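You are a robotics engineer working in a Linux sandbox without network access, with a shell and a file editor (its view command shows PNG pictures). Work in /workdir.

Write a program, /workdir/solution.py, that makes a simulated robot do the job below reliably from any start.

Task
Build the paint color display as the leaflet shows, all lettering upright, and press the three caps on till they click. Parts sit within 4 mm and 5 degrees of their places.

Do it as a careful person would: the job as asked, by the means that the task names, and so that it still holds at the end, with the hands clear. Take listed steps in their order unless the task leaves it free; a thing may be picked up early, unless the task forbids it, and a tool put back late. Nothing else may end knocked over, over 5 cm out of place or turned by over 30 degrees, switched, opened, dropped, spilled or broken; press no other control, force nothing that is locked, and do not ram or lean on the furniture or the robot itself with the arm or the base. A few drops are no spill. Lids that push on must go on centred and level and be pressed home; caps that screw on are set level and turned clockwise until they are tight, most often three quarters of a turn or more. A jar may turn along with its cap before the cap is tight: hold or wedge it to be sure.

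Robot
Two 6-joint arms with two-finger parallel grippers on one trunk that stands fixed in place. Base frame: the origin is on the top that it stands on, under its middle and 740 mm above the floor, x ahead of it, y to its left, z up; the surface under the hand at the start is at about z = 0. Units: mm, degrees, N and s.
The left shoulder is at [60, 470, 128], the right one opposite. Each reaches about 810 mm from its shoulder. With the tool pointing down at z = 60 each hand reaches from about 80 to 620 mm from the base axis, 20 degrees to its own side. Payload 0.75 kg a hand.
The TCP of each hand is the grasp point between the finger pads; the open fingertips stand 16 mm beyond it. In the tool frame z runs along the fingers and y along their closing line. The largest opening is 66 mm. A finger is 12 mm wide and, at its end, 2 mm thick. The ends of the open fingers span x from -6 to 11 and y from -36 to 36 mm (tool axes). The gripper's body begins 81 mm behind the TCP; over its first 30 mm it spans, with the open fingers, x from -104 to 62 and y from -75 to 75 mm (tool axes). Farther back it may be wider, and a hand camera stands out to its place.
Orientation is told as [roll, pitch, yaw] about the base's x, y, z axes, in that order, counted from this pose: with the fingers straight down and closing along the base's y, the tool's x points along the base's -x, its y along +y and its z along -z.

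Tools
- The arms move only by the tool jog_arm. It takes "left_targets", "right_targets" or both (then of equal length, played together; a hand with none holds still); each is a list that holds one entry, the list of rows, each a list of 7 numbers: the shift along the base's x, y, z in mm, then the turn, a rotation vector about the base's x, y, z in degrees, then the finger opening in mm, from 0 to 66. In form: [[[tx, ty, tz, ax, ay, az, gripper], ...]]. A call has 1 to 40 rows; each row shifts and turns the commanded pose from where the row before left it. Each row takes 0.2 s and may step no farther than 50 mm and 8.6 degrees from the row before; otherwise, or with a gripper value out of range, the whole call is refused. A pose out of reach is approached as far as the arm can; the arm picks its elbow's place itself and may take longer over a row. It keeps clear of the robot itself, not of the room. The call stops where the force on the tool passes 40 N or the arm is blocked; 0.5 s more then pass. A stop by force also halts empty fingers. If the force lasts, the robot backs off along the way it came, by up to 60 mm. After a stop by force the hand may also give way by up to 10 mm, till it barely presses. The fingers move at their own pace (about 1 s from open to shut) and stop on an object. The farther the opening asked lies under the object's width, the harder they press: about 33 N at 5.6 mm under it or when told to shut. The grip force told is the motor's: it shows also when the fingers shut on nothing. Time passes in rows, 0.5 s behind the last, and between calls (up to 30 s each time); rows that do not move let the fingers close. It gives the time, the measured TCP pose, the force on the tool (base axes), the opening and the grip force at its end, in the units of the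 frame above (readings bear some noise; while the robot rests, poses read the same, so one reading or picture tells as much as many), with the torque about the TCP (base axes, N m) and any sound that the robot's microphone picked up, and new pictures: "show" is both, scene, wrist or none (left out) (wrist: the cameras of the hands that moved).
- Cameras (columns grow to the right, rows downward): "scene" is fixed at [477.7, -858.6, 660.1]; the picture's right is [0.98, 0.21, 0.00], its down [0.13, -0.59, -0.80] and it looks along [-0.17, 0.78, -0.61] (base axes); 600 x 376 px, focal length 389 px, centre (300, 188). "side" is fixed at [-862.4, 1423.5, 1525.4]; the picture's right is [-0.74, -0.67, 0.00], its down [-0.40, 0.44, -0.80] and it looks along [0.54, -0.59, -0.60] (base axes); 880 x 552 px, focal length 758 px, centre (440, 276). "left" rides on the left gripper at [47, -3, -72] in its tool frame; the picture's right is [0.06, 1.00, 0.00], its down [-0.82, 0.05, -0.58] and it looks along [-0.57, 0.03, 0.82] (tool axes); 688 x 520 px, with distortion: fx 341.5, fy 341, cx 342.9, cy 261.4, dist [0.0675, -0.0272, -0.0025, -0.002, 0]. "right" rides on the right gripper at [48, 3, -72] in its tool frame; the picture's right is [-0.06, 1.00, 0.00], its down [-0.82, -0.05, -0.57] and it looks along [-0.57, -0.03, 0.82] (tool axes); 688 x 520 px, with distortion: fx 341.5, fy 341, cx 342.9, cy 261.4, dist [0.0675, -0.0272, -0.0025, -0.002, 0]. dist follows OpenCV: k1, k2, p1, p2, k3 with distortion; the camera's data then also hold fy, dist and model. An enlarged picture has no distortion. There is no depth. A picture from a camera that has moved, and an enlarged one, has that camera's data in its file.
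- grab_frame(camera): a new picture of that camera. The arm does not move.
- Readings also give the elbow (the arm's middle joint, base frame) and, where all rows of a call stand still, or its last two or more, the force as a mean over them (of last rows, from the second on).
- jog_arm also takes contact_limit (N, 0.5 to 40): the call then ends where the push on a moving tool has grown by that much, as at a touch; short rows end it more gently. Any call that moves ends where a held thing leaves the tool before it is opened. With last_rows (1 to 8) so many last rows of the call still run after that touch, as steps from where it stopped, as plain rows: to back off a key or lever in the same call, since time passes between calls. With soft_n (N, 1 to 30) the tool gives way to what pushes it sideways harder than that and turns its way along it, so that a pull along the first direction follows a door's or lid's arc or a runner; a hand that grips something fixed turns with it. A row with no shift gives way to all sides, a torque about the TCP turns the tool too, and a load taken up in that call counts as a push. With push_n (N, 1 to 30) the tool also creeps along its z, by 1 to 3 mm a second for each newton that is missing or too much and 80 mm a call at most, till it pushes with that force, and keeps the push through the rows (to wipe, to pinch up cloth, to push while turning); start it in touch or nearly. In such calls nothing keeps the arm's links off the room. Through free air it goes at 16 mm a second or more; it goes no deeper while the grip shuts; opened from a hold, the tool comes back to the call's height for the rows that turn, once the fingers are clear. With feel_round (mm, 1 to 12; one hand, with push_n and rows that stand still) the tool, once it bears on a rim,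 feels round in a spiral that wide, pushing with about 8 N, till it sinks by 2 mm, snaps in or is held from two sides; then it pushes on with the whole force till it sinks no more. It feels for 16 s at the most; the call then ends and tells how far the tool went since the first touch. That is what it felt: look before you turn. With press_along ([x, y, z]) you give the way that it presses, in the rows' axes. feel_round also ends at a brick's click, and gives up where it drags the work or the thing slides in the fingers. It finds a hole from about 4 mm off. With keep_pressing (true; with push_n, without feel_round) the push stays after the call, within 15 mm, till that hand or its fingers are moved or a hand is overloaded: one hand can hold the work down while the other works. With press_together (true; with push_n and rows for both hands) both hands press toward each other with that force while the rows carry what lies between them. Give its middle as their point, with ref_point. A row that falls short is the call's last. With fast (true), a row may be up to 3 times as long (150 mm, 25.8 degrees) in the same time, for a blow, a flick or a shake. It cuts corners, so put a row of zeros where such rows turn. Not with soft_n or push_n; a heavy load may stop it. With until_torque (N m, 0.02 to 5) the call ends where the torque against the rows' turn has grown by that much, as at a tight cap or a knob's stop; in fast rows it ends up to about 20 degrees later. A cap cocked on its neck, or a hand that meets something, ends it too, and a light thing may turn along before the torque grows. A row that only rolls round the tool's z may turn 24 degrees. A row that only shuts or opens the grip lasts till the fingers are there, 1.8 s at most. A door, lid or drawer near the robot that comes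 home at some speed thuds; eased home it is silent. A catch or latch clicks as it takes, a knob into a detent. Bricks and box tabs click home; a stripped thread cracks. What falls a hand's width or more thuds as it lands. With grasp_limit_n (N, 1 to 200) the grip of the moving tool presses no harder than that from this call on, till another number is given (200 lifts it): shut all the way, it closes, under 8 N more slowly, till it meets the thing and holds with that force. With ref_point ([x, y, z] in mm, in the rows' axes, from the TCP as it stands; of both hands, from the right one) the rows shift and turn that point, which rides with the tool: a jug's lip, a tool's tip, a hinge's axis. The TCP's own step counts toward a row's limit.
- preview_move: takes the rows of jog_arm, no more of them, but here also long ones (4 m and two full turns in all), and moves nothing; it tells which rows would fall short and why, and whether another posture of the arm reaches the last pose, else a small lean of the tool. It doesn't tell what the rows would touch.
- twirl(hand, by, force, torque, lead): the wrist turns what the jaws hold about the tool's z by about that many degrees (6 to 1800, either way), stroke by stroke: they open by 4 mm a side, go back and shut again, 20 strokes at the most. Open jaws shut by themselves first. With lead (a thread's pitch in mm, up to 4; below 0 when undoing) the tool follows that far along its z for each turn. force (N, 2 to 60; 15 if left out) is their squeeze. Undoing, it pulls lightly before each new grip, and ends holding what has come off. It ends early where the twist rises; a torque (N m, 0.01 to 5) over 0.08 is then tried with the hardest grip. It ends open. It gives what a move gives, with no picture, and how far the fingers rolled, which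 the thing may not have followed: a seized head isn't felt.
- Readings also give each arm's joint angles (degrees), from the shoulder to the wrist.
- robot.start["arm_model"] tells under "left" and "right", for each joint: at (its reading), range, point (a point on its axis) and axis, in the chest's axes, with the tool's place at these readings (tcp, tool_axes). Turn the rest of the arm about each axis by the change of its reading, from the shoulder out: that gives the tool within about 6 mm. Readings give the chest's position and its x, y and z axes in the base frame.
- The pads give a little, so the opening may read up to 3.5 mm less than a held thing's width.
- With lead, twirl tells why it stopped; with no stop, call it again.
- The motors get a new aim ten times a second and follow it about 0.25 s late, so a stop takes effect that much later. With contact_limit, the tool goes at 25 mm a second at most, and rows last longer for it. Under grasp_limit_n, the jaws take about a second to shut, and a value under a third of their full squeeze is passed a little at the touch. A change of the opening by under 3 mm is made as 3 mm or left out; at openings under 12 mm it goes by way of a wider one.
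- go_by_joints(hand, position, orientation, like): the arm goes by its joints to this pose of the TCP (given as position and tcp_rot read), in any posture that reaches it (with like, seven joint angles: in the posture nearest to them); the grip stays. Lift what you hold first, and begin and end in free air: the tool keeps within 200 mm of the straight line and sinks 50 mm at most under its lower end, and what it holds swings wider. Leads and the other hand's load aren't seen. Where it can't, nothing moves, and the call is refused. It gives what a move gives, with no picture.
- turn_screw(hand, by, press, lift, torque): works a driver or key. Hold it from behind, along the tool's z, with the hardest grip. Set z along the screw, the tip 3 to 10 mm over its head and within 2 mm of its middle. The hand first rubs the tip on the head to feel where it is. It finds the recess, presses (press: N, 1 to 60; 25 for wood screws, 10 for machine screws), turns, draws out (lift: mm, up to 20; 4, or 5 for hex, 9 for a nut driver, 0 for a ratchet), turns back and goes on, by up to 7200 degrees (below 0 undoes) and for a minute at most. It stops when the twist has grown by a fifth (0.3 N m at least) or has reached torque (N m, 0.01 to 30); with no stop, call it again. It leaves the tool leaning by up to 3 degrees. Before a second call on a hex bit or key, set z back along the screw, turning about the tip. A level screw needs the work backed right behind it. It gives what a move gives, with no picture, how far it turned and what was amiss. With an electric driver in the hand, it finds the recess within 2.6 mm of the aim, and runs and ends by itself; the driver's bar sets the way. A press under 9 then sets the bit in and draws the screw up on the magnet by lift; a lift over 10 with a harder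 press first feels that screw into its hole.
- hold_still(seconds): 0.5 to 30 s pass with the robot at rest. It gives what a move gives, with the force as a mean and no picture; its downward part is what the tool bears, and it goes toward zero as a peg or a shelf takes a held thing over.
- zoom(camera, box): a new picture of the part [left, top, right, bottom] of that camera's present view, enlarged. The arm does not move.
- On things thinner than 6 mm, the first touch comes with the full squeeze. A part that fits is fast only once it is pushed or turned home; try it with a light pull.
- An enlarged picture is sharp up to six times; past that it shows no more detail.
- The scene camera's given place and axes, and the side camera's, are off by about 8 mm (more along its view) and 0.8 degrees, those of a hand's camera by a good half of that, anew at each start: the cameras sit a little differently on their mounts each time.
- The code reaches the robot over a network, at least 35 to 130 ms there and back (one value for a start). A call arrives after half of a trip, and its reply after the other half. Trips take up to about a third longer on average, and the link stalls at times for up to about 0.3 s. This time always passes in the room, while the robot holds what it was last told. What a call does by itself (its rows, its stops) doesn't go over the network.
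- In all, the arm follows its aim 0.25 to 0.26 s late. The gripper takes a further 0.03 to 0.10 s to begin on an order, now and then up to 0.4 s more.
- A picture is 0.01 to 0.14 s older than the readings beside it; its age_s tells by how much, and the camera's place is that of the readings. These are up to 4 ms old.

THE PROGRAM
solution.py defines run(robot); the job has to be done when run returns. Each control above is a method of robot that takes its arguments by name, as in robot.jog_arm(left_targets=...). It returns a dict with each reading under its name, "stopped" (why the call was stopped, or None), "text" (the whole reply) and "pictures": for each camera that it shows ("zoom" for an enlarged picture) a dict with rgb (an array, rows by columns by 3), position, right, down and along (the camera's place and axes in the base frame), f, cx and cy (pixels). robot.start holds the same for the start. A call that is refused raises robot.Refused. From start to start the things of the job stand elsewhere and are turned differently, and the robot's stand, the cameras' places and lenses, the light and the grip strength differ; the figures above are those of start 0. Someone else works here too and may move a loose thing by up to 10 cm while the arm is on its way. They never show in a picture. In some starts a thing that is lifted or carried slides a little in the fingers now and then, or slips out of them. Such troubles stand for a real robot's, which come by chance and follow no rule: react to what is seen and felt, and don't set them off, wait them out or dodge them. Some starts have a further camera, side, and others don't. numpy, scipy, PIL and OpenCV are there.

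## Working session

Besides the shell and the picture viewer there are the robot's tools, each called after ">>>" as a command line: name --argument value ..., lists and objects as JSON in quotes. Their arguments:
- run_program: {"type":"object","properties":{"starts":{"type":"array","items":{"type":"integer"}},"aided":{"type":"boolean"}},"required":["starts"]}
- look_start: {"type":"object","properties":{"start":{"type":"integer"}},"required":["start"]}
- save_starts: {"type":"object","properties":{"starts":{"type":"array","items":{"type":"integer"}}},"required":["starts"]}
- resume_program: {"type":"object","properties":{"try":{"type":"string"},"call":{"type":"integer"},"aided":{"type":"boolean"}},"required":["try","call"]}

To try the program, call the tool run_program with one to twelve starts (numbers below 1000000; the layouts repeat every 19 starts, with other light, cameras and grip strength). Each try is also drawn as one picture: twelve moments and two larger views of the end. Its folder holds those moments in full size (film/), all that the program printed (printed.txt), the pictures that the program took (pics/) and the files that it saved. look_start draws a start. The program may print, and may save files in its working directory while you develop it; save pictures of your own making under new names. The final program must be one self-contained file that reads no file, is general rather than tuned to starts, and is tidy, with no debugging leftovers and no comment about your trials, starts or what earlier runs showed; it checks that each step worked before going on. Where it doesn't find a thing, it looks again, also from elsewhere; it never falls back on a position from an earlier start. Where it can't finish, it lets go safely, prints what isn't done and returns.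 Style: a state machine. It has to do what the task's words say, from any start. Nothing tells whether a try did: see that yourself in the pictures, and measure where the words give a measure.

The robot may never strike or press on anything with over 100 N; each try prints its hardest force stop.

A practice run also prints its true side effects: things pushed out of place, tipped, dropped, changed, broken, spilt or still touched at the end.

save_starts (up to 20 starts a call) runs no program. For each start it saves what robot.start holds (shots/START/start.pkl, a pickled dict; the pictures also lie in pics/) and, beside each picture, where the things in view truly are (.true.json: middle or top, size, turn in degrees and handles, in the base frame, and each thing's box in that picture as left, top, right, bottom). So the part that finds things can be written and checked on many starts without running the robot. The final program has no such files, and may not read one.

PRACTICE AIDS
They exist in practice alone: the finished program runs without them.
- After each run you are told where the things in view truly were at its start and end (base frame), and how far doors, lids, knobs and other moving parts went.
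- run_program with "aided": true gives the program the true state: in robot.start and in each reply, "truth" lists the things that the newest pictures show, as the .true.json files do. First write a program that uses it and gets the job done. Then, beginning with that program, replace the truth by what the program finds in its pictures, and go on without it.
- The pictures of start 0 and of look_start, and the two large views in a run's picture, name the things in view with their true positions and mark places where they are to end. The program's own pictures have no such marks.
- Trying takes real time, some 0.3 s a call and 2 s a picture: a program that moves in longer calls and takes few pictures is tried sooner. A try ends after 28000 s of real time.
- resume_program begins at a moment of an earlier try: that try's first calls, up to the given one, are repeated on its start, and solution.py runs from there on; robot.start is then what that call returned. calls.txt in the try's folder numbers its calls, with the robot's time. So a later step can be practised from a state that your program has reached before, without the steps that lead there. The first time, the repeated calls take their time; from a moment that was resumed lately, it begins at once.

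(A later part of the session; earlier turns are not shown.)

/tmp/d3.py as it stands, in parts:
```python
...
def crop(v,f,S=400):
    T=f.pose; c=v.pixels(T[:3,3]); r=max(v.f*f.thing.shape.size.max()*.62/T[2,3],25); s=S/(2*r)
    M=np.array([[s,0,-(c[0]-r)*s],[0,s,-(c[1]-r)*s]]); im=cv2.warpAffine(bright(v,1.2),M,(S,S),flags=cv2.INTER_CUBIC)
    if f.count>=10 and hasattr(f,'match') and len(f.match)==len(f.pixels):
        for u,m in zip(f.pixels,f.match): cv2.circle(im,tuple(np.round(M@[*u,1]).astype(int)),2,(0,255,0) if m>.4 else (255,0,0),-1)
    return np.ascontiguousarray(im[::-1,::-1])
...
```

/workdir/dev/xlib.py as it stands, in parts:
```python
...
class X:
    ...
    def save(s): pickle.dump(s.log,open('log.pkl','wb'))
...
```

```bash
cd /workdir; cat src/80_skills.py src/85_handling.py
```

```text
# ---------------------------------------------------------------------------- getting about and looking

SURVEY = [(220, 60, 300, 10, 0), (330, 130, 290, 8, 0), (120, 170, 300, 12, -80), (130, 290, 310, 22, 0),
          (280, 300, 300, 15, 0), (260, 500, 300, 17, 20), (430, 470, 280, 14, 0), (430, 280, 270, 5, 0)]
PARK = {hand: pose(DOWN, [250, 430 * SIDE[hand], 300]) for hand in HANDS}


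class Scout:
    """Moves the arms through free space and brings their cameras to bear."""

    def __init__(self, robot):
        self.belief = belief = Belief(robot.start)
        self.plinth, _, holder, _ = (belief.add(name, name) for name in ("plinth", "tray", "holder", "leaflet"))
        self.seats = leaflet_steps()
        self.parts = [belief.add(seat.name, seat.kind)
                      for seat in sorted(self.seats, key=lambda seat: -SHAPES[seat.kind].size.max())]
        for k, post in enumerate(part for part in self.parts if part.kind == "post"):
            belief.put(post, holder, shift([(k - 1) * HOLDER_PITCH, HOLDER_ROW, 93 - HOLDER_TOP]),
                       spread([0.7, 0.7, 0.3], [0.5, 0.5, 1.0]))
            post.known = False
        self.arms, self.eyes = Arms(robot, belief), Eyes(robot, belief)
        self.fixed_cameras = [camera for camera in belief.camera if camera not in HANDS]
        self.rng = np.random.default_rng(0)

    def held(self, hand):
        return next((thing for thing in self.parts if thing.parent == hand), None)

    def go(self, hand, T):
        """Takes a clear way to a pose of the tool."""
        belief, goal, opening = self.belief, self.belief.joints_for(hand, T), self.belief.opening[hand]
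        if joint_room(goal) < -3 * DEG:
            raise Setback(f"the {hand} arm cannot reach that far")
        if abs(goal - belief.joints[hand]).max() < 0.5 * DEG:
            return
        try:
            corners = Space(belief, hand).route(goal, opening, thorough=False)
        except Setback:
            if T is not PARK[hand] and not self.held(OTHER[hand]):
                self.go(OTHER[hand], PARK[OTHER[hand]])
            corners = Space(belief, hand).route(goal, opening)
        tight = min(Space(belief, hand).clearance(q, opening) for q in (belief.joints[hand], goal)) < 8
        self.arms.anchor(hand)
        self.arms.sweep(hand, corners, 20 if tight else 30 if self.held(hand) else 45)
        self.arms.relax(hand)

    def go_with(self, hand, T, opening):
        """Goes to a pose with an empty hand and sets its opening, at whichever end is the safe one."""
        if opening < self.belief.opening[hand] - 1.5:
            self.arms.set_grip(hand, opening)
        self.go(hand, T)
        if opening > self.belief.opening[hand] + 1.5:
            self.arms.set_grip(hand, opening)

    def park(self):
        for hand in sorted(HANDS, key=lambda hand: -self.belief.tool(hand)[1, 3] * SIDE[hand]):
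            self.go(hand, PARK[hand])

    def reach_boxes(self, hand, poses):
        joints = [self.belief.joints_for(hand, T) for T in poses]
        return Boxes.join(self.belief.arm_boxes(hand, q, OPEN) for q in joints if q is not None)

    def make_room(self, hand, poses):
        """Parks the idle arm if it is close to where the other one is going to work."""
        other = OTHER[hand]
        if not self.held(other) and self.reach_boxes(hand, poses).gap(self.belief.arm_boxes(other), 60) < 60:
            self.go(other, PARK[other])

    def withdraw(self, hand):
        """Backs an empty hand away from what is near it, by the way that leaves most room."""
        belief, tool = self.belief, self.belief.tool(hand)
        space, best = Space(belief, hand), (-np.inf, None)
        for way in (-tool[:3, 2], Z, unit(Z - tool[:3, 2])):
            least = np.inf
            for far in (8, 16, 25, 35, 45, 55, 65, 75):
                q = belief.joints_for(hand, shift(way * far) @ tool)
                if joint_room(q) < -3 * DEG:
                    break
                room = space.clearance(q, belief.opening[hand])
                least = min(least, room)
                if far >= 25:
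                    best = max(best, (least + 0.3 * min(room, 20) - 0.02 * far, way * far), key=lambda entry: entry[0])
        if best[1] is not None:
            self.arms.slide(hand, shift(best[1]) @ tool, 8, free=False)

    def lift(self, hand, least=0.0):
        """Raises a held part until it is free of its guides."""
        belief, tool, space = self.belief, self.belief.tool(hand), Space(self.belief, hand)
        goals = [shift(Z * height) @ tool for height in np.arange(least, 170, 10)]
        goal = next((T for T in goals if space.load.at(T).gap(space.solids) > 6), goals[0])
        if apart(tool, goal)[0] > 1:
            self.arms.slide(hand, goal, 5, free=False)

    def survey(self, again=False):
        """Looks over the table with all cameras; a second time from other poses, till all is found."""
        belief = self.belief
        self.park()
        for camera in self.fixed_cameras if again else []:
            self.eyes.study(camera)
        for hand in ("right", "left"):
            for place in SURVEY:
                x, y, z, pitch, yaw = self.rng.normal(place, np.array([30, 30, 10, 6, 25]) * again)
                T = pose(rot(Z * yaw * SIDE[hand] * DEG) @ rot(Y * pitch * DEG) @ DOWN, [x, y * SIDE[hand], z])
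                if not (again and all(thing.known for thing in belief.things)) and Space(belief, hand).cost(T, OPEN) < np.inf:
                    self.go_with(hand, T, OPEN)
                    self.eyes.study(hand, calibrating=True)
            self.go(hand, PARK[hand])
        for camera in [] if again else self.fixed_cameras:
            self.eyes.study(camera, calibrating=True)

    def search_round(self, thing):
        """Looks at the table round the place where a thing was last known to be."""
        points, used = np.array([[*self.belief.where(thing)[:2, 3], 25]]), []
        for hand in sorted(HANDS, key=lambda hand: -points[0, 1] * SIDE[hand]) * 2:
            if not thing.known and self.watch(hand, points, np.diag([1, 1, 0]), used):
                self.eyes.study(hand)

    def _viewpoints(self, hand, points, shunned, used, more):
        """Poses from which a hand's camera sees the points anew, and across the shunned directions."""
        belief, target, options = self.belief, points.mean(0), []
        things, robot = belief.thing_boxes(), Boxes.join([belief.arm_boxes(OTHER[hand]), MAST])
        for azimuth, elevation, far in itertools.product(np.arange(0, 360, 20) * DEG, np.array([12, 28, 45, 62]) * DEG,
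                                                         (200, 270, 360, 470)):
            ray = -rot(Z * azimuth) @ rot(Y * -elevation) @ X
            eye, level = target - far * ray, unit(np.cross(Z, ray))
            shown = 1 - (things.hide(eye, points, 16) | robot.hide(eye, points, 3)).mean()
            worth = shown ** 2 * (1.1 - ray @ shunned @ ray) * 450 / (far + 250)
            worth *= np.prod([0.5 for place in used if ray @ unit(target - place) > 0.9])
            for slant, roll in itertools.product((12 * DEG, 27 * DEG), np.arange(0, 360, 60) * DEG):
                R = rot(ray * roll) @ np.c_[np.cross(level, ray), level, ray] @ rot(Y * slant)
                T = pose(R, eye - R @ belief.mount[hand][:3, 3])
                q = inverse(hand, T)
                if joint_room(q) > 4 * DEG:
                    options.append((worth - 0.03 * (strain(q) + abs(q - belief.joints[hand]).max()), T))
        space = Space(belief, hand, more=more)
        for _, T in sorted(options, key=lambda option: -option[0])[:600]:
            q = belief.joints_for(hand, T)
            if joint_room(q) > 0 and space.clearance(q, OPEN) > 22:
                yield T

    def watch(self, hand, points, shunned, used, more=()):
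        """Brings a hand's camera to bear on some points and notes its place; says whether it could."""
        belief = self.belief
        for T in itertools.islice(self._viewpoints(hand, points, shunned, used, more), 0, 12, 3):
            try:
                Space(belief, hand).route(belief.joints_for(hand, T), belief.opening[hand], thorough=False)
            except Setback:
                continue
            self.go_with(hand, T, OPEN)
            used.append(belief.where(belief.camera[hand])[:3, 3])
            return True
        return False

    def watch_thing(self, hand, thing, used):
        """Brings a hand's camera to bear on a thing's broad side."""
        T = self.belief.where(thing)
        shunned = T[:3, :3] @ np.diag([0, 0, 1] if thing.kind == "post" else [1, 0, 0.6]) @ T[:3, :3].T
        return self.watch(hand, apply(T, thing.shape.skin[0][:12]), shunned * (thing.kind != "cap"), used)
# ---------------------------------------------------------------------------- handling the parts

class Worker(Scout):
    """Picks, passes, sets down, inserts and presses; raises a Setback where that does not work."""

    def examine(self, hand, thing):
        """Measures a loose or held part with a hand's camera; says whether it was made out."""
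        belief, eyes = self.belief, self.eyes
        if thing.parent in HANDS:
            seen = eyes.review(eyes.wide(hand), thing)
        else:
            scan, unseen = eyes.study(hand)
            seen = thing not in unseen and eyes.review(scan, thing)
        scan = eyes.close(hand, apply(belief.where(thing), thing.shape.skin[0]), 15)
        seen = scan and eyes.track(scan, thing) or seen
        if seen and thing.parent is None:
            eyes.settle(thing)
        if seen and scan and thing.kind in LETTERED:
            eyes.read_upright(scan, thing)
        return seen and thing not in eyes.unread

    def _stand_off(self, hand, thing, tool):
        """Goes to where the hand's camera sees a part from behind the pose for taking it."""
        belief, space = self.belief, Space(self.belief, hand, other_arm=thing.parent in HANDS)
        points = apply(inv(tool) @ belief.where(thing), thing.shape.skin[0])
        backs = [tool @ shift([share * np.clip(points[:, 0].max() - 32, 0, 95), 0, -BACK]) for share in (1, 0.5, 0)]
        back = next((T for T in backs if space.cost(T, 38.0) < 3), backs[-1])
        self.make_room(hand, [tool, back])
        q = belief.joints_for(hand, back)
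        self.go_with(hand, back, next((wide for wide in (OPEN, 50.0) if q is not None and space.clearance(q, wide) > 10), 38.0))

    def _locate(self, hand, thing):
        """Looks at a part from other sides, and gives it up for lost if it does not show."""
        used = [self.belief.where(self.belief.camera[hand])[:3, 3]]
        for _ in range(2):
            if self.watch_thing(hand, thing, used) and self.examine(hand, thing):
                return
        holder = thing.parent
        if holder not in (None, self.plinth, *HANDS) and holder in self.eyes.study(hand)[1]:
            for lost in self.belief.things:
                lost.known &= holder not in (lost, lost.parent)
        elif holder not in HANDS:
            self.belief.lose(thing)
        raise Setback(f"the {thing.name} is not where it was")

    def take(self, thing, hold):
        """Grips a part that rests somewhere or is in the other hand, unless it has moved too far."""
        belief, arms, hand, grip = self.belief, self.arms, hold.hand, hold.grip
        planned, giver, opening = belief.where(thing) @ grip.tool @ hold.skew, thing.parent, grip.width + hold.spare

        def moved():
            far, turned = apart(planned, belief.where(thing) @ grip.tool @ hold.skew)
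            return far > 14 or turned > 12 * DEG

        if giver in HANDS:
            belief.loosen(thing, in_own_axes(spread([1.5, 0.1, 1.5], [0.2, 2.5, 0.2]), thing.local))
        self._stand_off(hand, thing, planned)
        if not self.examine(hand, thing):
            self._locate(hand, thing)
            if not moved():
                self._stand_off(hand, thing, planned)
                self.examine(hand, thing)
        if moved():
            return
        tool, pad = belief.where(thing) @ grip.tool @ hold.skew, PAD[None, :3, 3]
        arms.set_grip(hand, opening)
        corners = [belief.tool(hand), tool @ shift(Z * -55), tool @ shift(Z * -24), shift(Z * 4) @ tool]
        legs = [arms.line(hand, *corners[k:k + 2], pace) for k, pace in enumerate((14, 9, 5))]
        if hold.spare < SPARE or not np.allclose(hold.skew, np.eye(4)):
            arms.follow(hand, legs[0] + legs[1])
            arms.align(hand, corners[2], pad, 0.8)
            arms.slide(hand, corners[3], 3)
        else:
            arms.follow(hand, sum(legs, []))
        if apart(belief.tool(hand), corners[3])[0] > 7:
            raise Setback(f"the {hand} hand met something on its way to the {thing.name}")
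        arms.align(hand, tool, pad, 1.2, tries=3)
        arms.swing(hand, pad, (tool @ PAD)[2, 3])
        miss = untwist(inv(belief.tool(hand) @ inv(hold.skew)) @ belief.where(thing) @ grip.tool)
        width = arms.set_grip(hand, 0.0)
        if not grip.width - 4.5 < width < grip.width + 2:
            arms.set_grip(hand, opening)
            raise Setback(f"the fingers missed the {thing.name}")
        local = twist(miss * [1, 0, 1, 0, 1, 0]) @ inv(grip.tool)    # the fingers centre and square it
        belief.put(thing, hand, local, in_own_axes(spread([1.0, 0.15, 1.0], [0.4, 2.0, 0.4]), local))
        thing.width = width
        if giver in HANDS:
            arms.set_grip(giver, belief.opening[giver] + SPARE)
            arms.slide(giver, belief.tool(giver) @ shift(Z * -50), 8, free=False)
        else:
            self.lift(hand, 38.0)

    def note_losses(self):
        """Gives up for lost what has slipped out of the fingers."""
        for thing in self.parts:
            if thing.parent in HANDS and self.belief.opening[thing.parent] < thing.width - 3:
                print(f"the {thing.name} has slipped out")
                self.belief.lose(thing)

    def back_off(self):
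        """Gets both hands free of whatever they are touching or close to."""
        for hand in HANDS:
            if self.held(hand):
                self.lift(hand)
            elif Space(self.belief, hand).clearance(self.belief.joints[hand], self.belief.opening[hand]) < 8:
                self.withdraw(hand)

    def set_down(self, thing, spot):
        belief, arms, hand = self.belief, self.arms, thing.parent
        tool, pad = spot @ inv(thing.local), PAD[None, :3, 3]
        self.make_room(hand, [tool])
        self.go(hand, shift(Z * 35) @ tool)
        arms.slide(hand, shift(Z * 5) @ tool, 6)
        arms.align(hand, tool, pad, 3.0, tries=2)
        arms.swing(hand, pad, (tool @ PAD)[2, 3] - 3)
        arms.relax(hand)
        rested = shift((belief.where(thing) - spot)[:3, 3] * [1, 1, 0]) @ spot
        arms.set_grip(hand, belief.opening[hand] + SPARE)
        belief.put(thing, None, rested, in_own_axes(spread([2.5, 2.5, 0.3], [0.2, 0.2, 2.5]), rested))
        self.withdraw(hand)

    def _guides(self, seat):
        return [post.thing for post in seat.posts] or [self.plinth]

    def _tip_doubt(self, seat, thing):
        """The covariance of a held part's tips against its guides, along the table's axes."""
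        R, guides, total = self.belief.where(thing)[:3, :3], self._guides(seat), np.zeros((3, 3))
        for tip, guide in zip(seat.tips, (guides[0], guides[-1])):
            J = R @ adjoint(shift(-tip))[:3]
            total += J @ self.belief.doubt(thing, guide) @ J.T / len(seat.tips)
        return total

    def _mouths(self, seat):
        return apply(shift(Z * seat.entry) @ seat.pose(self.belief, self.plinth), seat.tips)

    def _track_display(self, scan):
        """Tracks plinth, posts and rail; says whether any of them was seen."""
        frame = [self.plinth] + [seat.thing for seat in self.seats if seat.thing and seat.kind in ("post", "rail")]
        return any([self.eyes.track(scan, thing) for thing in frame])

    def sight(self, camera, seat, thing):
        """Measures a held part and the display in enlarged views; says whether both were seen."""
        belief, seen = self.belief, False
        T, mouths = belief.where(thing), self._mouths(seat)
        cuts = [np.vstack([apply(T, thing.shape.skin[0]), mouths])]
        if thing.kind == "post" and camera in HANDS:
            cuts.append(np.vstack([apply(T, seat.tips), mouths]))
        for points in cuts:
            scan = self.eyes.close(camera, points, 28)
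            if scan:
                seen |= all([self._track_display(scan), self.eyes.review(scan, thing)])
        return seen

    def _measure(self, hand, seat, thing, more):
        """Looks from several sides till a held part is well known against its guides."""
        belief, watcher, used = self.belief, OTHER[hand], []
        seen = int(self.sight(self.fixed_cameras[0], seat, thing))
        for attempt in range(4):
            sizes, ways = np.linalg.eigh(self._tip_doubt(seat, thing) * np.outer([1, 1, 0.5], [1, 1, 0.5]))
            if attempt >= 2 and seen >= 2 and sizes[-1] < 0.7 ** 2:
                break
            points = np.vstack([apply(belief.where(thing), [*seat.tips, (0, 0, 0)]), self._mouths(seat)])
            if self.watch(watcher, points, np.outer(ways[:, -1], ways[:, -1]), used, more):
                if self.sight(watcher, seat, thing):
                    seen += 1
                else:
                    self.eyes.study(watcher)
        if not seen:
            raise Setback(f"the {seat.name} is not seen over its place")

    def insert(self, thing, seat):
        """Brings a held part over its seat, lines it up, lowers it into its guides and lets go."""
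        belief, arms, hand = self.belief, self.arms, thing.parent

        def tool_at(offset):
            return seat.pose(belief, self.plinth) @ shift(offset) @ spin @ inv(thing.local)

        def tips():
            return apply(thing.local, seat.tips)

        def height():
            return (apply(belief.tool(hand), tips()) - self._mouths(seat))[:, 2].mean() + seat.entry

        planner, gripped = Planner(belief, self.plinth, thing), thing.local
        _, spin, release = planner.placing(seat, hand, planner.picks()[0].grip)
        poses, arms.heard = [tool_at(seat.hover), tool_at(Z * release)], ""
        self.make_room(hand, poses)
        self.go(hand, poses[0])
        belief.loosen(thing, in_own_axes(spread([1.0, 0.05, 1.0], [0.1, 2.0, 0.1]), thing.local))
        self._measure(hand, seat, thing, [self.reach_boxes(hand, poses)])
        far, turned = untwist(gripped @ inv(thing.local)).reshape(2, 3)
        if np.linalg.norm(far) > 5 or np.linalg.norm(turned) > 6 * DEG:
            raise Setback(f"the {seat.name} has slid in the fingers")
        if apart(belief.tool(hand), tool_at(seat.hover))[0] > 25:
            raise Setback(f"the place for the {seat.name} has moved")
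        if seat.clear > seat.entry:
            arms.align(hand, tool_at(Z * seat.clear), tips(), 1.0)
        arms.slide(hand, tool_at(Z * (seat.entry + 7)), 4)
        arms.align(hand, tool_at(Z * seat.entry), tips(), 0.8)
        self.sight(OTHER[hand], seat, thing)
        miss = arms.align(hand, tool_at(Z * seat.entry), tips(), 0.45)
        say('aligned', round(miss, 2), 'h', round(height() - seat.entry, 1), 'sd', np.sqrt(np.diag(self._tip_doubt(seat, thing))))
        arms.swing(hand, tips(), self._mouths(seat)[0, 2] - 7)
        self.sight(OTHER[hand], seat, thing)
        say('seen: depth', round(seat.entry - height(), 1), untwist(inv(seat.pose(belief, self.plinth) @ spin) @ belief.where(thing)) / [1, 1, 1, DEG, DEG, DEG])
        if seat.entry - height() < 3:
            raise Setback(f"the {seat.name} did not enter")
        arms.slide(hand, shift(Z * ((release or -4) - height())) @ belief.tool(hand), 3, free=False)
        say('down: height', round(height(), 1), 'release', release)
        if seat.kind == "cap":
            self._snap(hand)
        elif not release and height() > 2.5:
            arms.push(hand, 8)
        if height() > seat.entry - 5:
            raise Setback(f"the {seat.name} does not go down")
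        arms.relax(hand)
        arms.set_grip(hand, belief.opening[hand] + 1.5 + seat.play)
        belief.put(thing, self.plinth, inv(belief.where(self.plinth)) @ seat.pose(belief, self.plinth) @ spin,
                   spread([0.5, 0.5, 0.5], [0.7, 0.7, 1.0]))
        self.withdraw(hand)

    @property
    def clicked(self):
        return "snap" in self.arms.heard

    def _snap(self, hand):
        """Presses down, harder each time, till a cap is heard to click."""
        for force in (10, 16, 22, 28):
            if not self.clicked:
                self.arms.push(hand, force)

    def _home(self, thing, seat):
        """The seat's pose in the plinth's frame, turned the way that the part is."""
        T = inv(self.belief.where(self.plinth)) @ seat.pose(self.belief, self.plinth)
        return min((T @ spin for spin in seat.turns()), key=lambda home: apart(home, thing.local)[1])

    def offset(self, thing, seat):
        """The shift and turn of a part from its seat."""
        return untwist(inv(self._home(thing, seat)) @ thing.local)

    def behold(self, thing, seat, watcher):
        """Looks for a part in its guides, at any height; says whether it is there."""
        belief, used, coloured = self.belief, [], 0
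        places = [shift(Z * height) @ self._home(thing, seat) for height in np.arange(0, seat.entry + 5, 5)]
        for attempt, hand in enumerate([watcher] * 3 + [OTHER[watcher]]):
            if attempt and not self.watch_thing(hand, thing, used):
                continue
            scan = self.eyes.close(hand, apply(belief.where(thing), thing.shape.skin[0]), 35)
            if scan and (self._track_display(scan) or attempt):
                if self.eyes.find_among(scan, thing, places):
                    return True
                filled, shown = scan.fill(thing, belief.where(self.plinth) @ places[0])
                coloured += filled > 0.85 and shown > 0.5
        return coloured >= 2

    def press(self, thing, seat):
        """Presses a part home with the shut fingertips, on its higher end; gives the hand used."""
        belief, arms, offset = self.belief, self.arms, self.offset(thing, seat)
        T, size = belief.where(thing), thing.shape.size
        along = -np.sign(offset[4]) * min(size[0] / 2 - 22, 60) * (abs(offset[4]) > DEG and seat.kind != "cap")
        spot = apply(T, [along, 0, size[2] / 2])
        hand, tool = Planner(belief, self.plinth, thing).pressing(spot, 8)
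        tip = FINGERTIP[None, :3, 3]
        self.make_room(hand, [tool])
        self.go_with(hand, shift(Z * 25) @ tool, 0.0)
        arms.slide(hand, shift(Z * 6) @ tool, 5)
        arms.align(hand, tool, tip, 0.8)
        arms.swing(hand, tip, spot[2] - 2)
        if seat.kind == "cap":
            self._snap(hand)
        else:
            arms.slide(hand, shift(Z * -10) @ belief.tool(hand), 2, free=False)
        self.withdraw(hand)
        return hand
```

```bash
cd /workdir; cat dev/hooks.py dev/ed.py dev/st.sh dev/log.sh dev/tplan.py; cat src/20_kinematics.py
```

```text
# ======== development hooks (never in the final program)
import pickle,time,os,json
np.set_printoptions(precision=2,suppress=True,linewidth=200)
KEEP=True
DEV=dict(n=0,truth=[],calls=0,t0=time.time(),pending=None,time=0)
def say(*a): print(f"[{DEV['calls']} {DEV['time']:.0f}s]",*a,flush=True)
class Wrap:
    def __init__(s,r): s._r=r; s.start=r.start; s.Refused=r.Refused; DEV['truth']=r.start.get('truth') or []
    def __getattr__(s,n):
        f=getattr(s._r,n)
        def g(**k):
            DEV['calls']+=1; r=f(**k); DEV['time']=r.get('time_s',DEV['time'])
            if r.get('truth'): DEV['truth']=r['truth']
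            for key in r:
                if 'sound' in key or 'heard' in key: say('SOUND',key,r[key])
            if r.get('stopped'): say('STOPPED',r['stopped'])
            return r
        return g
def flush_overlay():
    p=DEV['pending']
    if not p: return
    if p.get('raw') and KEEP:
        os.makedirs('raw',exist_ok=True); v=p['view']; pickle.dump((v.camera,v.f,v.centre,cv2.imencode('.jpg',v.rgb,[1,97])[1],p['raw']),open(f"raw/{p['n']:04d}.pkl",'wb'))
    DEV['pending']=None; im=np.clip(p['view'].rgb*1.25,0,255).astype(np.uint8); txt=[]
    for name,px,m,ok,t in p['fits']:
        for u,k in zip(px,m): cv2.circle(im,tuple(np.round(u).astype(int)),1,((0,255,0) if ok else (0,200,255)) if k>.4 else (255,0,0),-1)
        txt.append(t)
    if p['view'].camera in HANDS: im=np.ascontiguousarray(im[::-1,::-1])
    cv2.putText(im,f"{p['n']} {p['view'].camera}",(4,16),0,.6,(255,0,255),2)
    os.makedirs('ov',exist_ok=True); cv2.imwrite(f"ov/{p['n']:04d}.jpg",im[...,::-1],[1,88])
    say(f"  pic{p['n']} {p['view'].camera} f{p['view'].f:.0f}",' '.join(txt))
_scan0=Eyes._scan
def _scan(self,view):
    flush_overlay(); DEV['pending']=dict(view=view,n=DEV['calls'],fits=[]); return _scan0(self,view)
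Eyes._scan=_scan
def note_fit(f,ok):
    p=DEV['pending']
    if p and f.view is p['view'] and hasattr(f,'match') and len(f.match)==len(f.pixels):
        d=untwist(inv(f.expected)@f.pose)
        if p['view'].f>400: p.setdefault('raw',[]).append((f.thing.name,f.thing.kind,f.pose,f.support,ok,(f.screens.centre,f.screens.axes,f.screens.half)))
        p['fits'].append((f.thing.name,f.pixels,f.match,ok,f"{'' if ok else '!'}{f.thing.name}:{f.support:.2f}/{f.surprise:.1f}"+(f"/{np.linalg.norm(d[:3]):.1f}mm" if f.thing.kind!='fingers' else '')))
_acc0=Fit.accept
def _acc(f): note_fit(f,True); _acc0(f)
Fit.accept=_acc
_run0=Fit.run
def _run(f,start=None):
    DEV.setdefault('last',f); return _run0(f,start)
Fit.run=_run
_track0=Eyes.track
def _track(self,scan,thing,*a,**k):
    DEV.pop('last',None); r=_track0(self,scan,thing,*a,**k)
    if r is False: note_fit(DEV['last'],False)
    return r
Eyes.track=_track
def dump_belief(b,name):
    d=dict(P=b.P,error=b.error,joints=b.joints,opening=b.opening,mount=b.mount,
        frames={k:{n:f.local for n,f in getattr(b,k).items()} for k in('base','camera','fingers')},
        things=[(t.name,t.kind,t.known,t.parent if t.parent is None or t.parent in HANDS else b.things.index(t.parent),t.local) for t in b.things])
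    pickle.dump(d,open(name,'wb'))
def save_job(job):
    """pickles the job's whole state for a resume at this call"""
    sk=job.worker; os.makedirs('state',exist_ok=True); sh={id(v):k for k,v in SHAPES.items()}
    class P(pickle.Pickler):
        def persistent_id(s,o):
            if o is job.robot: return 'robot'
            if id(o) in sh: return 'shape:'+sh[id(o)]
            if o is sk.eyes.frames: return 'frames'
            if o is sk.arms.reading: return 'reading'
            if isinstance(o,type) and o.__name__ in CLASSES: return 'class:'+o.__name__
    def flat(o): return o
    d=dict(job=job,frames={c:dict(f=v.f,centre=v.centre,size=v.size,valid=np.packbits(v.valid)) for c,v in sk.eyes.frames.items()})
    P(open(f"state/{DEV['calls']:04d}.pkl",'wb')).dump(d)
CLASSES={'Job','Worker','Belief','Frame','Arms','Eyes','Seat','Plan','Hold','Grip','Boxes'}
def load_job(path,robot):
    frames={}
    class U(pickle.Unpickler):
        def persistent_load(s,k):
            return robot if k=='robot' else frames if k=='frames' else robot.start if k=='reading' else SHAPES[k[6:]] if k.startswith('shape') else globals()[k[6:]]
    d=U(open(path,'rb')).load()
    for c,v in d['frames'].items():
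        w=View.__new__(View); w.camera,w.f,w.centre,w.size=c,v['f'],v['centre'],v['size']; w.valid=np.unpackbits(v['valid'])[:w.size.prod()].reshape(w.size[::-1])>0; frames[c]=w
    return d['job']
def sub(p,a,b):
    p=p if p.startswith('/') else __import__('glob').glob(f'/workdir/src/{p}*')[0]
    s=open(p).read(); assert s.count(a)==1,(p,a,s.count(a)); open(p,'w').write(s.replace(a,b))
def cut(p,a,b,new):
    p=__import__('glob').glob(f'/workdir/src/{p}*')[0]; s=open(p).read(); i=s.index(a); j=s.index(b,i) if b else len(s); open(p,'w').write(s[:i]+new+s[j:])
#!/bin/bash
# dev/st.sh run [tail]: the states, setbacks and checks only
grep -v '^ *$' /workdir/runs/$1/printed.txt | grep -vE '\]   pic|TRUTH|among [0-9]|SOUND|down: ' | sed -E 's/ cpu [0-9]*//; s/ [0-9]*s\]/]/; s/  */ /g; s/STATE //; s/seen: depth/dep/; s/aligned/al/' | cut -c1-${3:-130} | tail -${2:-40}
#!/bin/bash
# dev/log.sh run [from-pattern] [width]
sed -n "/${2:-STATE choose}/,\$p" /workdir/runs/$1/printed.txt | grep -v '^ *$' | sed 's/ cpu [0-9]*//; s/ [0-9]*s\]/]/; s/  */ /g' | cut -c1-${3:-200}
exec(open('/workdir/dev/lib.py').read())
def say(*a): pass
def gd(g):
    T=g.tool@PAD; z=T[:3,2]
    return f"{'E' if g.width==32 else ''}x{T[0,3]:.0f}p{np.degrees(np.arcsin(np.clip(np.hypot(z[0],z[1]) if g.width!=32 else abs(z[0]),0,1))):.0f}"
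for s in map(int,sys.argv[1:]):
    b=load_belief(f'/workdir/dev/bel/{s}.pkl',s); pl=b.things[0]; out=[]; t0=time.time()
    for seat in leaflet_steps():
        cands=[t for t in b.things if t.known and t.name==seat.name and t.parent is not pl]
        if not cands: continue
        p=min((Planner(b,pl,t).plan(seat) for t in cands),key=lambda p:p.cost); seat.thing=p.thing
        if p.cost==np.inf: out.append(f'{seat.name}:NONE({len(Planner(b,pl,p.thing).picks())})')
        else:
            last=p.second or p.first; h=Planner(b,pl,p.thing).placing(seat,last.hand,last.grip)[2]
            out.append(f"{seat.name}:{p.cost:.1f}{p.first.hand[0].upper()}{gd(p.first.grip)}"+(f">{p.way}>{last.hand[0].upper()}{gd(last.grip)}" if p.second else '')+(f"h{h:.0f}" if h else ''))
        b.put(p.thing,pl,seat.place,spread(.5,.5))
    print(s,f'{time.time()-t0:.0f}s',' '.join(out),flush=True)
# ---------------------------------------------------------------------------- the arms' build
# Joints: yaw, shoulder, elbow, forearm roll, wrist pitch, tool roll.

SHOULDER = {hand: np.array([60.0, 470.0 * SIDE[hand], 128.1]) for hand in HANDS}
UPPER_ARM, BEND, FOREARM, HAND = 305.9, 11.216 * DEG, 299.83, 199.8
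JOINT_LOW = np.array([-120, -85, 22, -165, 14, -170]) * DEG
JOINT_HIGH = np.array([120, 66, 165, 165, 120, 170]) * DEG
DOWN = np.diag([-1.0, 1.0, -1.0])

PALM = Boxes.of((-19, 24, -75, 75, -106, -81), (24, 32, -75, 75, -106, -98), (24, 63, -9, 9, -96, -72),
                (-104, 24, -26, 26, -150, -106), (-45, -19, -24, 24, -106, -90), (-35, 35, -38, 38, -215, -140))
FINGER = ((-3, 9, 0, 4, 8, 16), (-6, 12, 0, 7, 0, 8), (-9, 14, 0, 10, -10, 0), (-12, 17, 0.5, 13, -20, -10),
          (-20, 25, 1, 22, -40, -20), (-26, 30, 2, 27, -58, -40), (-21, 26, 2, 27.5, -81, -58))
UPPER_BOX = Boxes.of((-30, 30, -45, 45, 90, UPPER_ARM + 30))
FORE_BOX = Boxes.of((-30, 30, -42, 42, -30, FOREARM + 10))
MAST = Boxes.of((-50, 50, -50, 50, 0, 250), (-120, 30, -50, 50, 250, 700))
ARM_FEET = Boxes.join(Boxes.of((-98, 98, -40, 40, 0, 15), (-62, 62, -26, 26, 15, 95)).at(
    pose(rot(Z * k * 45 * DEG), SHOULDER[hand] * [1, 1, 0])) for hand in HANDS for k in range(4))

ROOM = Boxes.of((-200, 900, -1200, 1200, -50, 0), (725, 900, -1200, 1200, 0, 900),
                (-100, 725, 670, 1200, 0, 120), (-100, 725, -1200, -690, 0, 120))


def links(hand, q):
    """The poses of upper arm, forearm and tool, and each joint's axis with a point on it."""
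    base = rot(Z * q[0])
    upper = pose(base @ rot(Y * (q[1] + BEND)), SHOULDER[hand])
    fore = pose(base @ rot(Y * (q[1] + q[2])), apply(upper, Z * UPPER_ARM))
    wrist = apply(fore, Z * FOREARM)
    rolled = fore[:3, :3] @ rot(Z * q[3])
    R = rolled @ rot(Y * q[4]) @ rot(Z * q[5])
    axes = np.array([Z, base[:, 1], base[:, 1], fore[:3, 2], rolled[:, 1], R[:, 2]])
    points = np.array([SHOULDER[hand], SHOULDER[hand], fore[:3, 3], wrist, wrist, wrist])
    return upper, fore, pose(R, wrist + HAND * R[:, 2]), axes, points


def forward(hand, q):
    return links(hand, q)[2]


def inverse(hand, T):
    """The joint angles for a pose of the tool, with the elbow up; None beyond the arm's length."""
    wrist = T[:3, 3] - HAND * T[:3, 2] - SHOULDER[hand]
    cosine = (wrist @ wrist - UPPER_ARM ** 2 - FOREARM ** 2) / (2 * UPPER_ARM * FOREARM)
    if abs(cosine) > 1:
        return None
    fold = np.arccos(cosine)
    yaw = np.arctan2(wrist[1], wrist[0])
    lean = (np.arctan2(np.hypot(*wrist[:2]), wrist[2])
            - np.arctan2(FOREARM * np.sin(fold), UPPER_ARM + FOREARM * cosine))
    M = (rot(Z * yaw) @ rot(Y * (lean + fold))).T @ T[:3, :3]
    return np.array([yaw, lean - BEND, fold + BEND, np.arctan2(M[1, 2], M[0, 2]),
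                     np.arccos(np.clip(M[2, 2], -1, 1)), np.arctan2(M[2, 1], -M[2, 0])])


def joint_room(q):
    """How far the joints are from the ends of the ranges in use; negative beyond them."""
    return -1.0 if q is None else min((q - JOINT_LOW).min(), (JOINT_HIGH - q).min())


def strain(q):
    """How awkward a posture is, with the elbow counting most; infinite beyond the ranges in use."""
    if joint_room(q) < 0:
        return np.inf
    lack = np.maximum(1 - np.minimum(q - JOINT_LOW, JOINT_HIGH - q) / ([15, 10, 38, 15, 15, 15] * np.array(DEG)), 0)
    return lack ** 2 @ [1, 1, 3, 1, 1, 1]


@functools.lru_cache(256)
def finger_boxes(opening):
    g = opening / 2
    return Boxes.of(*[(x0, x1, s * (g + y0), s * (g + y1), z0, z1)
                      for s in (1, -1) for x0, x1, y0, y1, z0, z1 in FINGER])


@functools.lru_cache(256)
def gripper_boxes(opening):
    return Boxes.join([finger_boxes(opening), PALM])


def read_tool(reading, hand):
    roll, pitch, yaw = np.radians(reading[hand + "_tcp_rot"])
    return pose(rot(Z * yaw) @ rot(Y * pitch) @ rot(X * roll) @ DOWN, reading[hand + "_position"])


def read_joints(reading, hand):
    """The joint angles that agree best with their rounded readings and with the tool's."""
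    q = np.radians(reading[hand + "_joint angles"])[[0, 1, 3, 4, 5, 6]]
    q[[0, 3, 5]] *= -SIDE[hand]
    _, _, tool, axes, points = links(hand, q)
    T, scale = read_tool(reading, hand), 0.6 * DEG
    J = np.c_[np.cross(axes, tool[:3, 3] - points) * scale, axes].T
    miss = np.r_[(T[:3, 3] - tool[:3, 3]) * scale, unrot(T[:3, :3] @ tool[:3, :3].T)]
    return q + np.linalg.solve(J.T @ J + np.eye(6), J.T @ miss)


def read_camera(picture):
    U, _, V = np.linalg.svd(np.array([picture["right"], picture["down"], picture["along"]]).T)
    return pose(U @ V, picture["position"])
```

```bash
cd /workdir; cat dev/truth.txt | head -30; dev/log.sh 026_start34 "insert 15" 220 | tail -30; ls runs/026_start34 runs/026_start34/ov | tail -30 | tr '\n' ' '
```

```text
start 0 ['left', 'right', 'scene', 'side']
   black sample slat      [459.0, 426.0, 16.0] [88.0, 10.0, 32.0] yaw -176.0 tilt 0 
   blue sample slat       [376.0, 216.0, 22.0] [88.0, 10.0, 32.0] yaw -90.0 tilt 0 
   china post cap         [111.0, 0.0, 12.0] [23.0, 23.0, 23.0] yaw 74.0 tilt 0 
   china post cap         [316.0, -253.0, 12.0] [23.0, 23.0, 23.0] yaw -147.0 tilt 0 
   display plinth         [399.0, -45.0, 17.0] [270.0, 100.0, 34.0] yaw -80.0 tilt 0 
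   green sample slat      [163.0, 343.0, 16.0] [88.0, 10.0, 32.0] yaw 54.0 tilt 0 
   grooved post           [456.0, -427.0, 93.0] [24.0, 22.0, 176.0] yaw -97.0 tilt 0 
   grooved post           [464.0, -361.0, 93.0] [24.0, 22.0, 176.0] yaw -97.0 tilt 0 
   grooved post           [471.0, -296.0, 93.0] [24.0, 22.0, 176.0] yaw -97.0 tilt 0 
   orange sample slat     [182.0, 173.0, 16.0] [88.0, 10.0, 32.0] yaw -126.0 tilt 0 
   pink sample slat       [534.0, 303.0, 16.0] [88.0, 10.0, 32.0] yaw -18.0 tilt 0 
   red sample slat        [84.0, 204.0, 16.0] [88.0, 10.0, 32.0] yaw -2.0 tilt 0 
   title sign             [535.0, -391.0, 16.0] [120.0, 8.0, 32.0] yaw 105.0 tilt 0 
   top rail               [233.0, -18.0, 6.0] [240.0, 28.0, 12.0] yaw 78.0 tilt 0 
   white sample slat      [254.0, 347.0, 16.0] [88.0, 10.0, 32.0] yaw 79.0 tilt 0 
   yellow sample slat     [414.0, 137.0, 16.0] [88.0, 10.0, 32.0] yaw -165.0 tilt 0 
start 1 ['left', 'right', 'scene', 'side']
   black sample slat      [268.0, 426.0, 16.0] [88.0, 10.0, 32.0] yaw 162.0 tilt 0 
   blue sample slat       [172.0, 80.0, 16.0] [88.0, 10.0, 32.0] yaw -48.0 tilt 0 
   china post cap         [173.0, -37.0, 12.0] [23.0, 23.0, 23.0] yaw 165.0 tilt 0 
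   china post cap         [478.0, -92.0, 12.0] [23.0, 23.0, 23.0] yaw -43.0 tilt 0 
   display plinth         [379.0, -47.0, 17.0] [270.0, 100.0, 34.0] yaw -90.0 tilt 0 
   green sample slat      [334.0, 324.0, 22.0] [88.0, 10.0, 32.0] yaw -90.0 tilt 0 
   grooved post           [371.0, -272.0, 93.0] [24.0, 22.0, 176.0] yaw -82.0 tilt 0 
   grooved post           [380.0, -337.0, 93.0] [24.0, 22.0, 176.0] yaw -82.0 tilt 0 
   grooved post           [389.0, -403.0, 93.0] [24.0, 22.0, 176.0] yaw -82.0 tilt 0 
   orange sample slat     [276.0, 114.0, 16.0] [88.0, 10.0, 32.0] yaw -177.0 tilt 0 
   pink sample slat       [117.0, 253.0, 16.0] [88.0, 10.0, 32.0] yaw 83.0 tilt 0 
   red sample slat        [575.0, 229.0, 16.0] [88.0, 10.0, 32.0] yaw 69.0 tilt 0 
[808] STATE insert 15 sign sign 1.6 Rx-56p60 seat 
[815] pic812 scene f3099 !plinth:0.38/0.6/0.1mm !post:0.42/0.3/0.0mm post:0.67/0.1/0.0mm post:0.48/0.2/0.0mm rail:0.49/0.5/0.0mm
[818] pic815 left f1124 plinth:0.76/0.9/1.3mm post:0.63/0.5/0.1mm sign:0.55/1.1/0.3mm
[819] pic818 left f1325 plinth:0.56/1.0/1.3mm rail:0.66/0.4/0.1mm !sign:0.45/1.3/0.4mm
[820] pic819 left f342 plinth:0.64/0.9/0.2mm holder:0.77/0.7/0.2mm leaflet:1.00/0.0/0.0mm !cap:0.41/0.7/0.1mm cap:0.71/1.3/0.7mm rail:0.55/1.3/0.3mm !cap:0.45/0.7/0.1mm
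[821] pic820 left f1325 plinth:0.52/0.3/0.1mm rail:0.70/0.1/0.0mm !sign:0.46/1.1/0.6mm
[822] pic821 left f342 plinth:0.67/0.5/0.1mm holder:0.78/0.4/0.1mm leaflet:0.98/0.1/0.0mm !cap:0.43/0.6/0.1mm cap:0.71/0.4/0.1mm rail:0.57/0.9/0.1mm !cap:0.44/0.6/0.1mm
[823] pic822 left f1334 plinth:0.55/0.3/0.1mm rail:0.69/0.1/0.0mm !sign:0.45/0.9/0.7mm
[833] pic823 left f342 plinth:0.68/0.4/0.0mm holder:0.79/0.3/0.0mm leaflet:0.98/0.1/0.0mm !cap:0.40/0.6/0.1mm cap:0.70/0.4/0.1mm rail:0.57/0.7/0.1mm !cap:0.41/0.6/0.1mm
[841] aligned 0.76 h 4.8 sd [0.41 0.36 0.49]
[843] pic833 left f1363 plinth:0.93/0.8/0.3mm rail:0.54/0.9/0.2mm sign:0.58/0.9/1.0mm
[843] seen: depth 5.7 [-0.09 0.01 4.32 1.93 -0.17 -0.26]
[844] down: height -1.3 release 0.0
[847] pic843 left f1418 plinth:0.74/0.4/0.2mm rail:0.50/0.4/0.1mm sign:0.56/0.6/0.2mm
[847] STATE check 15 sign
[848] among 0 [0.88 0.96 0.61]
[848] among 5 [0.89 1. 0.56]
[848] among 10 [0.82 1. 0.43]
[851] pic848 left f1313 plinth:0.74/1.4/0.4mm rail:0.62/0.4/0.0mm
[851] among 0 [0.97 0.92 0.73]
[851] among 5 [0.93 0.97 0.76]
[851] among 10 [0.81 1. 0.77]
[851] CHECK [ 0.35 0.33 0.88 -1.01 -0.05 -0.44]
[851] pic851 left f926 plinth:0.69/0.8/1.1mm post:0.72/0.1/0.0mm post:0.54/0.8/0.1mm !post:0.25/0.5/0.1mm sign:0.73/1.6/1.1mm
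[851] TRUTH plinth [217.0, -173.0, 17.0] -66.0 title[1,-32,21]y0t0 top[-1,13,153]y0t0 grooved[-100,13,82]y0t0 grooved[-1,13,82]y0t0 grooved[99,14,82]y0t0 red[-51,13,33]y0t0 orange[-50,13,65]y0t0 yellow[-51,14,97]y0t0 whi
[851] STATE finish 16 None
[855] STATE report 16 None
the display is built
[855] END 959s wall
runs/026_start34: calls.txt film film.png ov pics printed.txt raw solution.py state  runs/026_start34/ov: 0812.jpg 0815.jpg 0818.jpg 0819.jpg 0820.jpg 0821.jpg 0822.jpg 0823.jpg 0833.jpg 0843.jpg 0848.jpg 0851.jpg 
```

```bash
cd /workdir; cat dev/ov.py; python dev/ov.py 026_start34 815 818 833 843 848 851
```

```text
"""python dev/ov.py run n1 n2 ...: montage of overlays"""
exec(open('/workdir/dev/lib.py').read())
ims=[np.array(Image.open(f'/workdir/runs/{sys.argv[1]}/ov/{int(n):04d}.jpg')) for n in sys.argv[2:]]
montage(ims,cols=min(len(ims),2 if len(ims)<5 else 3),rot180=False,maxw=1500)
```

View /tmp/m.png

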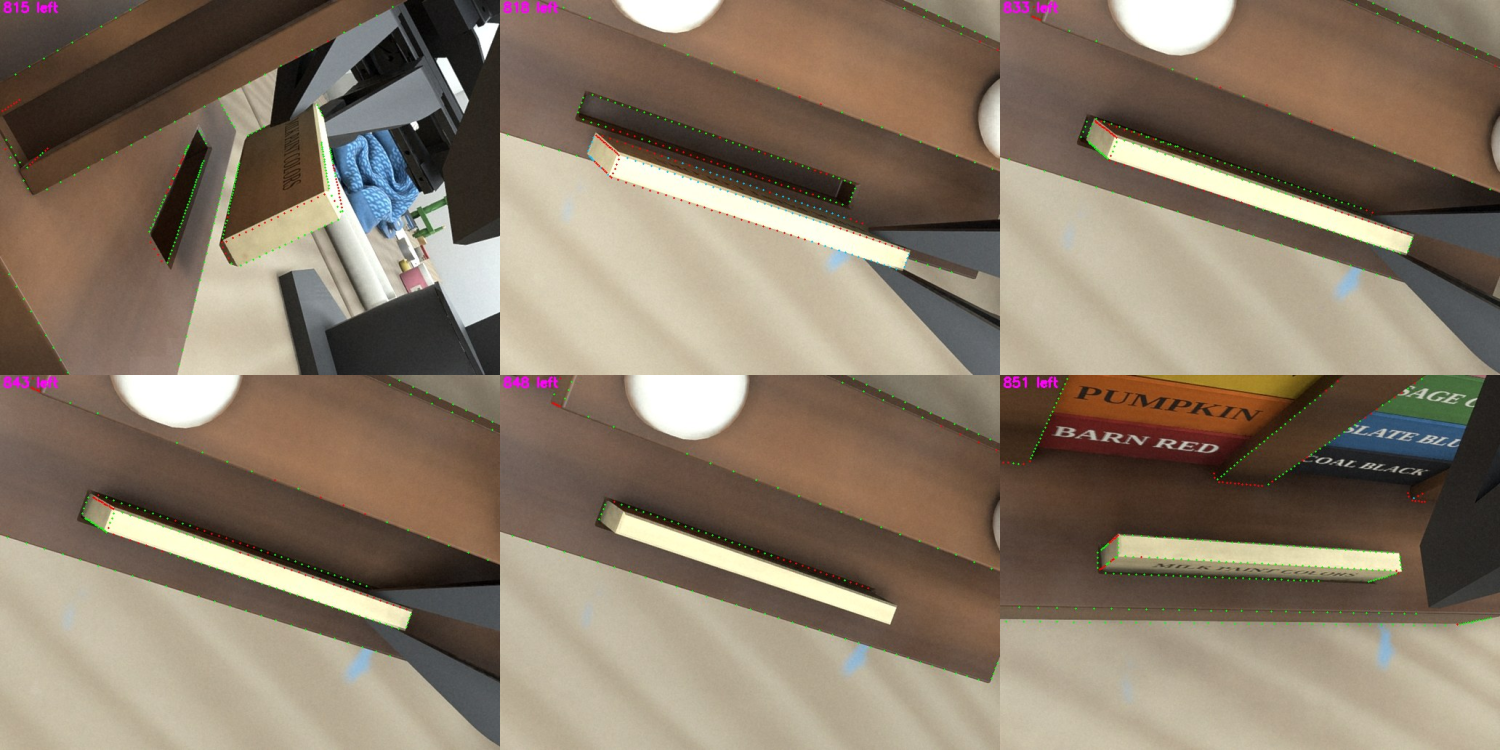

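```bash
cd /workdir; python -c "
from PIL import Image
a=Image.open('runs/026_start34/ov/0815.jpg').crop((260,120,520,400)).resize((780,840),Image.LANCZOS)
b=Image.open('runs/026_start34/ov/0851.jpg').crop((100,180,360,320)).resize((780,420),Image.LANCZOS)
c=Image.open('runs/026_start34/ov/0818.jpg').crop((90,130,350,270)).resize((780,420),Image.LANCZOS)
m=Image.new('RGB',(1560,840)); m.paste(a,(0,0)); m.paste(b,(780,0)); m.paste(c,(780,420)); m.save('/tmp/m.png')"; ls dev; cat dev/lib.py
```

```text
__pycache__
b.sh
bel
build.py
cal1.pkl
cmp.py
ed.py
fit0.py
hooks.py
kin.py
lib.py
log.sh
main.py
mkbel.py
mont.py
off.py
ov.py
pfit.py
st.sh
tplan.py
truth.txt
xlib.py
"""loads the src modules as one namespace, plus drawing helpers"""
import glob,pickle,sys,time
for _f in sorted(glob.glob('/workdir/src/[0-9]*.py')): exec(compile(open(_f).read(),_f,'exec'))
from PIL import Image
np.set_printoptions(precision=2,suppress=True,linewidth=200)
def montage(ims,out='/tmp/m.png',cols=2,rot180=True,maxw=1600):
    h=max(i.shape[0] for i in ims);w=max(i.shape[1] for i in ims);rows=(len(ims)+cols-1)//cols
    W=np.zeros((h*rows,w*cols,3),np.uint8)
    for k,i in enumerate(ims):
        if rot180:i=i[::-1,::-1]
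        W[k//cols*h:k//cols*h+i.shape[0],k%cols*w:k%cols*w+i.shape[1]]=i
    if W.shape[1]>maxw: W=cv2.resize(W,None,fx=maxw/W.shape[1],fy=maxw/W.shape[1],interpolation=cv2.INTER_AREA)
    Image.fromarray(W).save(out)
def bright(v,g=1.3): return np.clip(v.rgb*g,0,255).astype(np.uint8)
def draw_fit(im,f,s=1):
    if f.count>=10 and hasattr(f,'match') and len(f.match)==len(f.pixels):
        for u,m in zip(f.pixels,f.match): cv2.circle(im,tuple(np.round((u+.5)*s-.5).astype(int)),1,(0,255,0) if m>.4 else (255,0,0),-1)
def draw_boxes(im,v,B,col=(255,255,0)):
    S=np.array(list(itertools.product((-1,1),repeat=3)))
    for c,R,h in zip(B.centre,B.axes,B.half):
        P=c+(S*h)@R.T
        for i in range(8):
            for b in(1,2,4):
                if not i&b and P[i,2]>5 and P[i|b,2]>5:
                    cv2.line(im,*[tuple(np.clip(np.round(v.pixels(P[k])),-9999,9999).astype(int)) for k in(i,i|b)],col,1)
KIND={'display plinth':'plinth','grooved post':'post','top rail':'rail','china post cap':'cap','title sign':'sign'}
def kind_of(t): return KIND.get(t['name'],'slat' if 'slat' in t['name'] else None)
def truth_pose(t):
    R=rot(Z*t['yaw']*DEG)
    if t.get('tilt',0)>60: R=R@rot(X*np.pi/2)
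    return pose(R,t['centre'])
def start_of(s):
    return pickle.load(open(f'/workdir/shots/{s%19}/start.pkl','rb'))
def plot(series,w=520,h=400,title=''):
    im=np.full((h,w,3),255,np.uint8); A=np.vstack(series); lo,hi=A.min(0),A.max(0); hi=np.maximum(hi,lo+1e-9)
    f=lambda p:(int(30+(p[0]-lo[0])/(hi[0]-lo[0])*(w-45)),int(h-20-(p[1]-lo[1])/(hi[1]-lo[1])*(h-45)))
    for S,c in zip(series,itertools.cycle([(0,0,255),(255,0,0),(0,150,0),(0,0,0),(200,120,0)])):
        for p,q in zip(S,S[1:]): cv2.line(im,f(p),f(q),c,1)
        for p in S: cv2.circle(im,f(p),2,c,-1)
    cv2.putText(im,f'{title} x {lo[0]:.2f}..{hi[0]:.2f} y {lo[1]:.2f}..{hi[1]:.2f}',(5,14),0,.45,(0,0,0)); return im
import re,json
def truth_of(s):
    out=[];cur=None
    for l in open('/workdir/dev/truth.txt'):
        if l.startswith('start'): cur=int(l.split()[1]); continue
        if cur==s%19:
            m=re.match(r'\s*(.*?)\s+\[(.*?)\] \[(.*?)\] yaw (\S+) tilt (\S+)',l)
            out.append(dict(name=m[1],centre=np.array(eval(m[2])),yaw=float(m[4]),tilt=float(m[5])))
    return out
def load_belief(path,s):
    d=pickle.load(open(path,'rb')); st=start_of(s)
    st=dict(st); st['pictures']={k:v for k,v in st['pictures'].items() if k in d['frames']['camera']}
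    if 'side' in d['frames']['camera'] and 'side' not in st['pictures']: st['pictures']['side']=start_of(0)['pictures']['side']
    b=Belief(st)
    for n,k,known,parent,local in d['things']: b.add(n,k)
    for t,(n,k,known,parent,local) in zip(b.things,d['things']):
        t.known,t.local=known,local; t.parent=parent if parent is None or parent in HANDS else b.things[parent]
    b.P,b.error,b.joints,b.opening,b.mount=d['P'],d['error'],d['joints'],d['opening'],d['mount']
    for k,v in d['frames'].items():
        for n,l in v.items(): getattr(b,k)[n].local=l
    b.surveyed=True
    return b
def heading(T): return np.arctan2(T[1, 0], T[0, 0])
```

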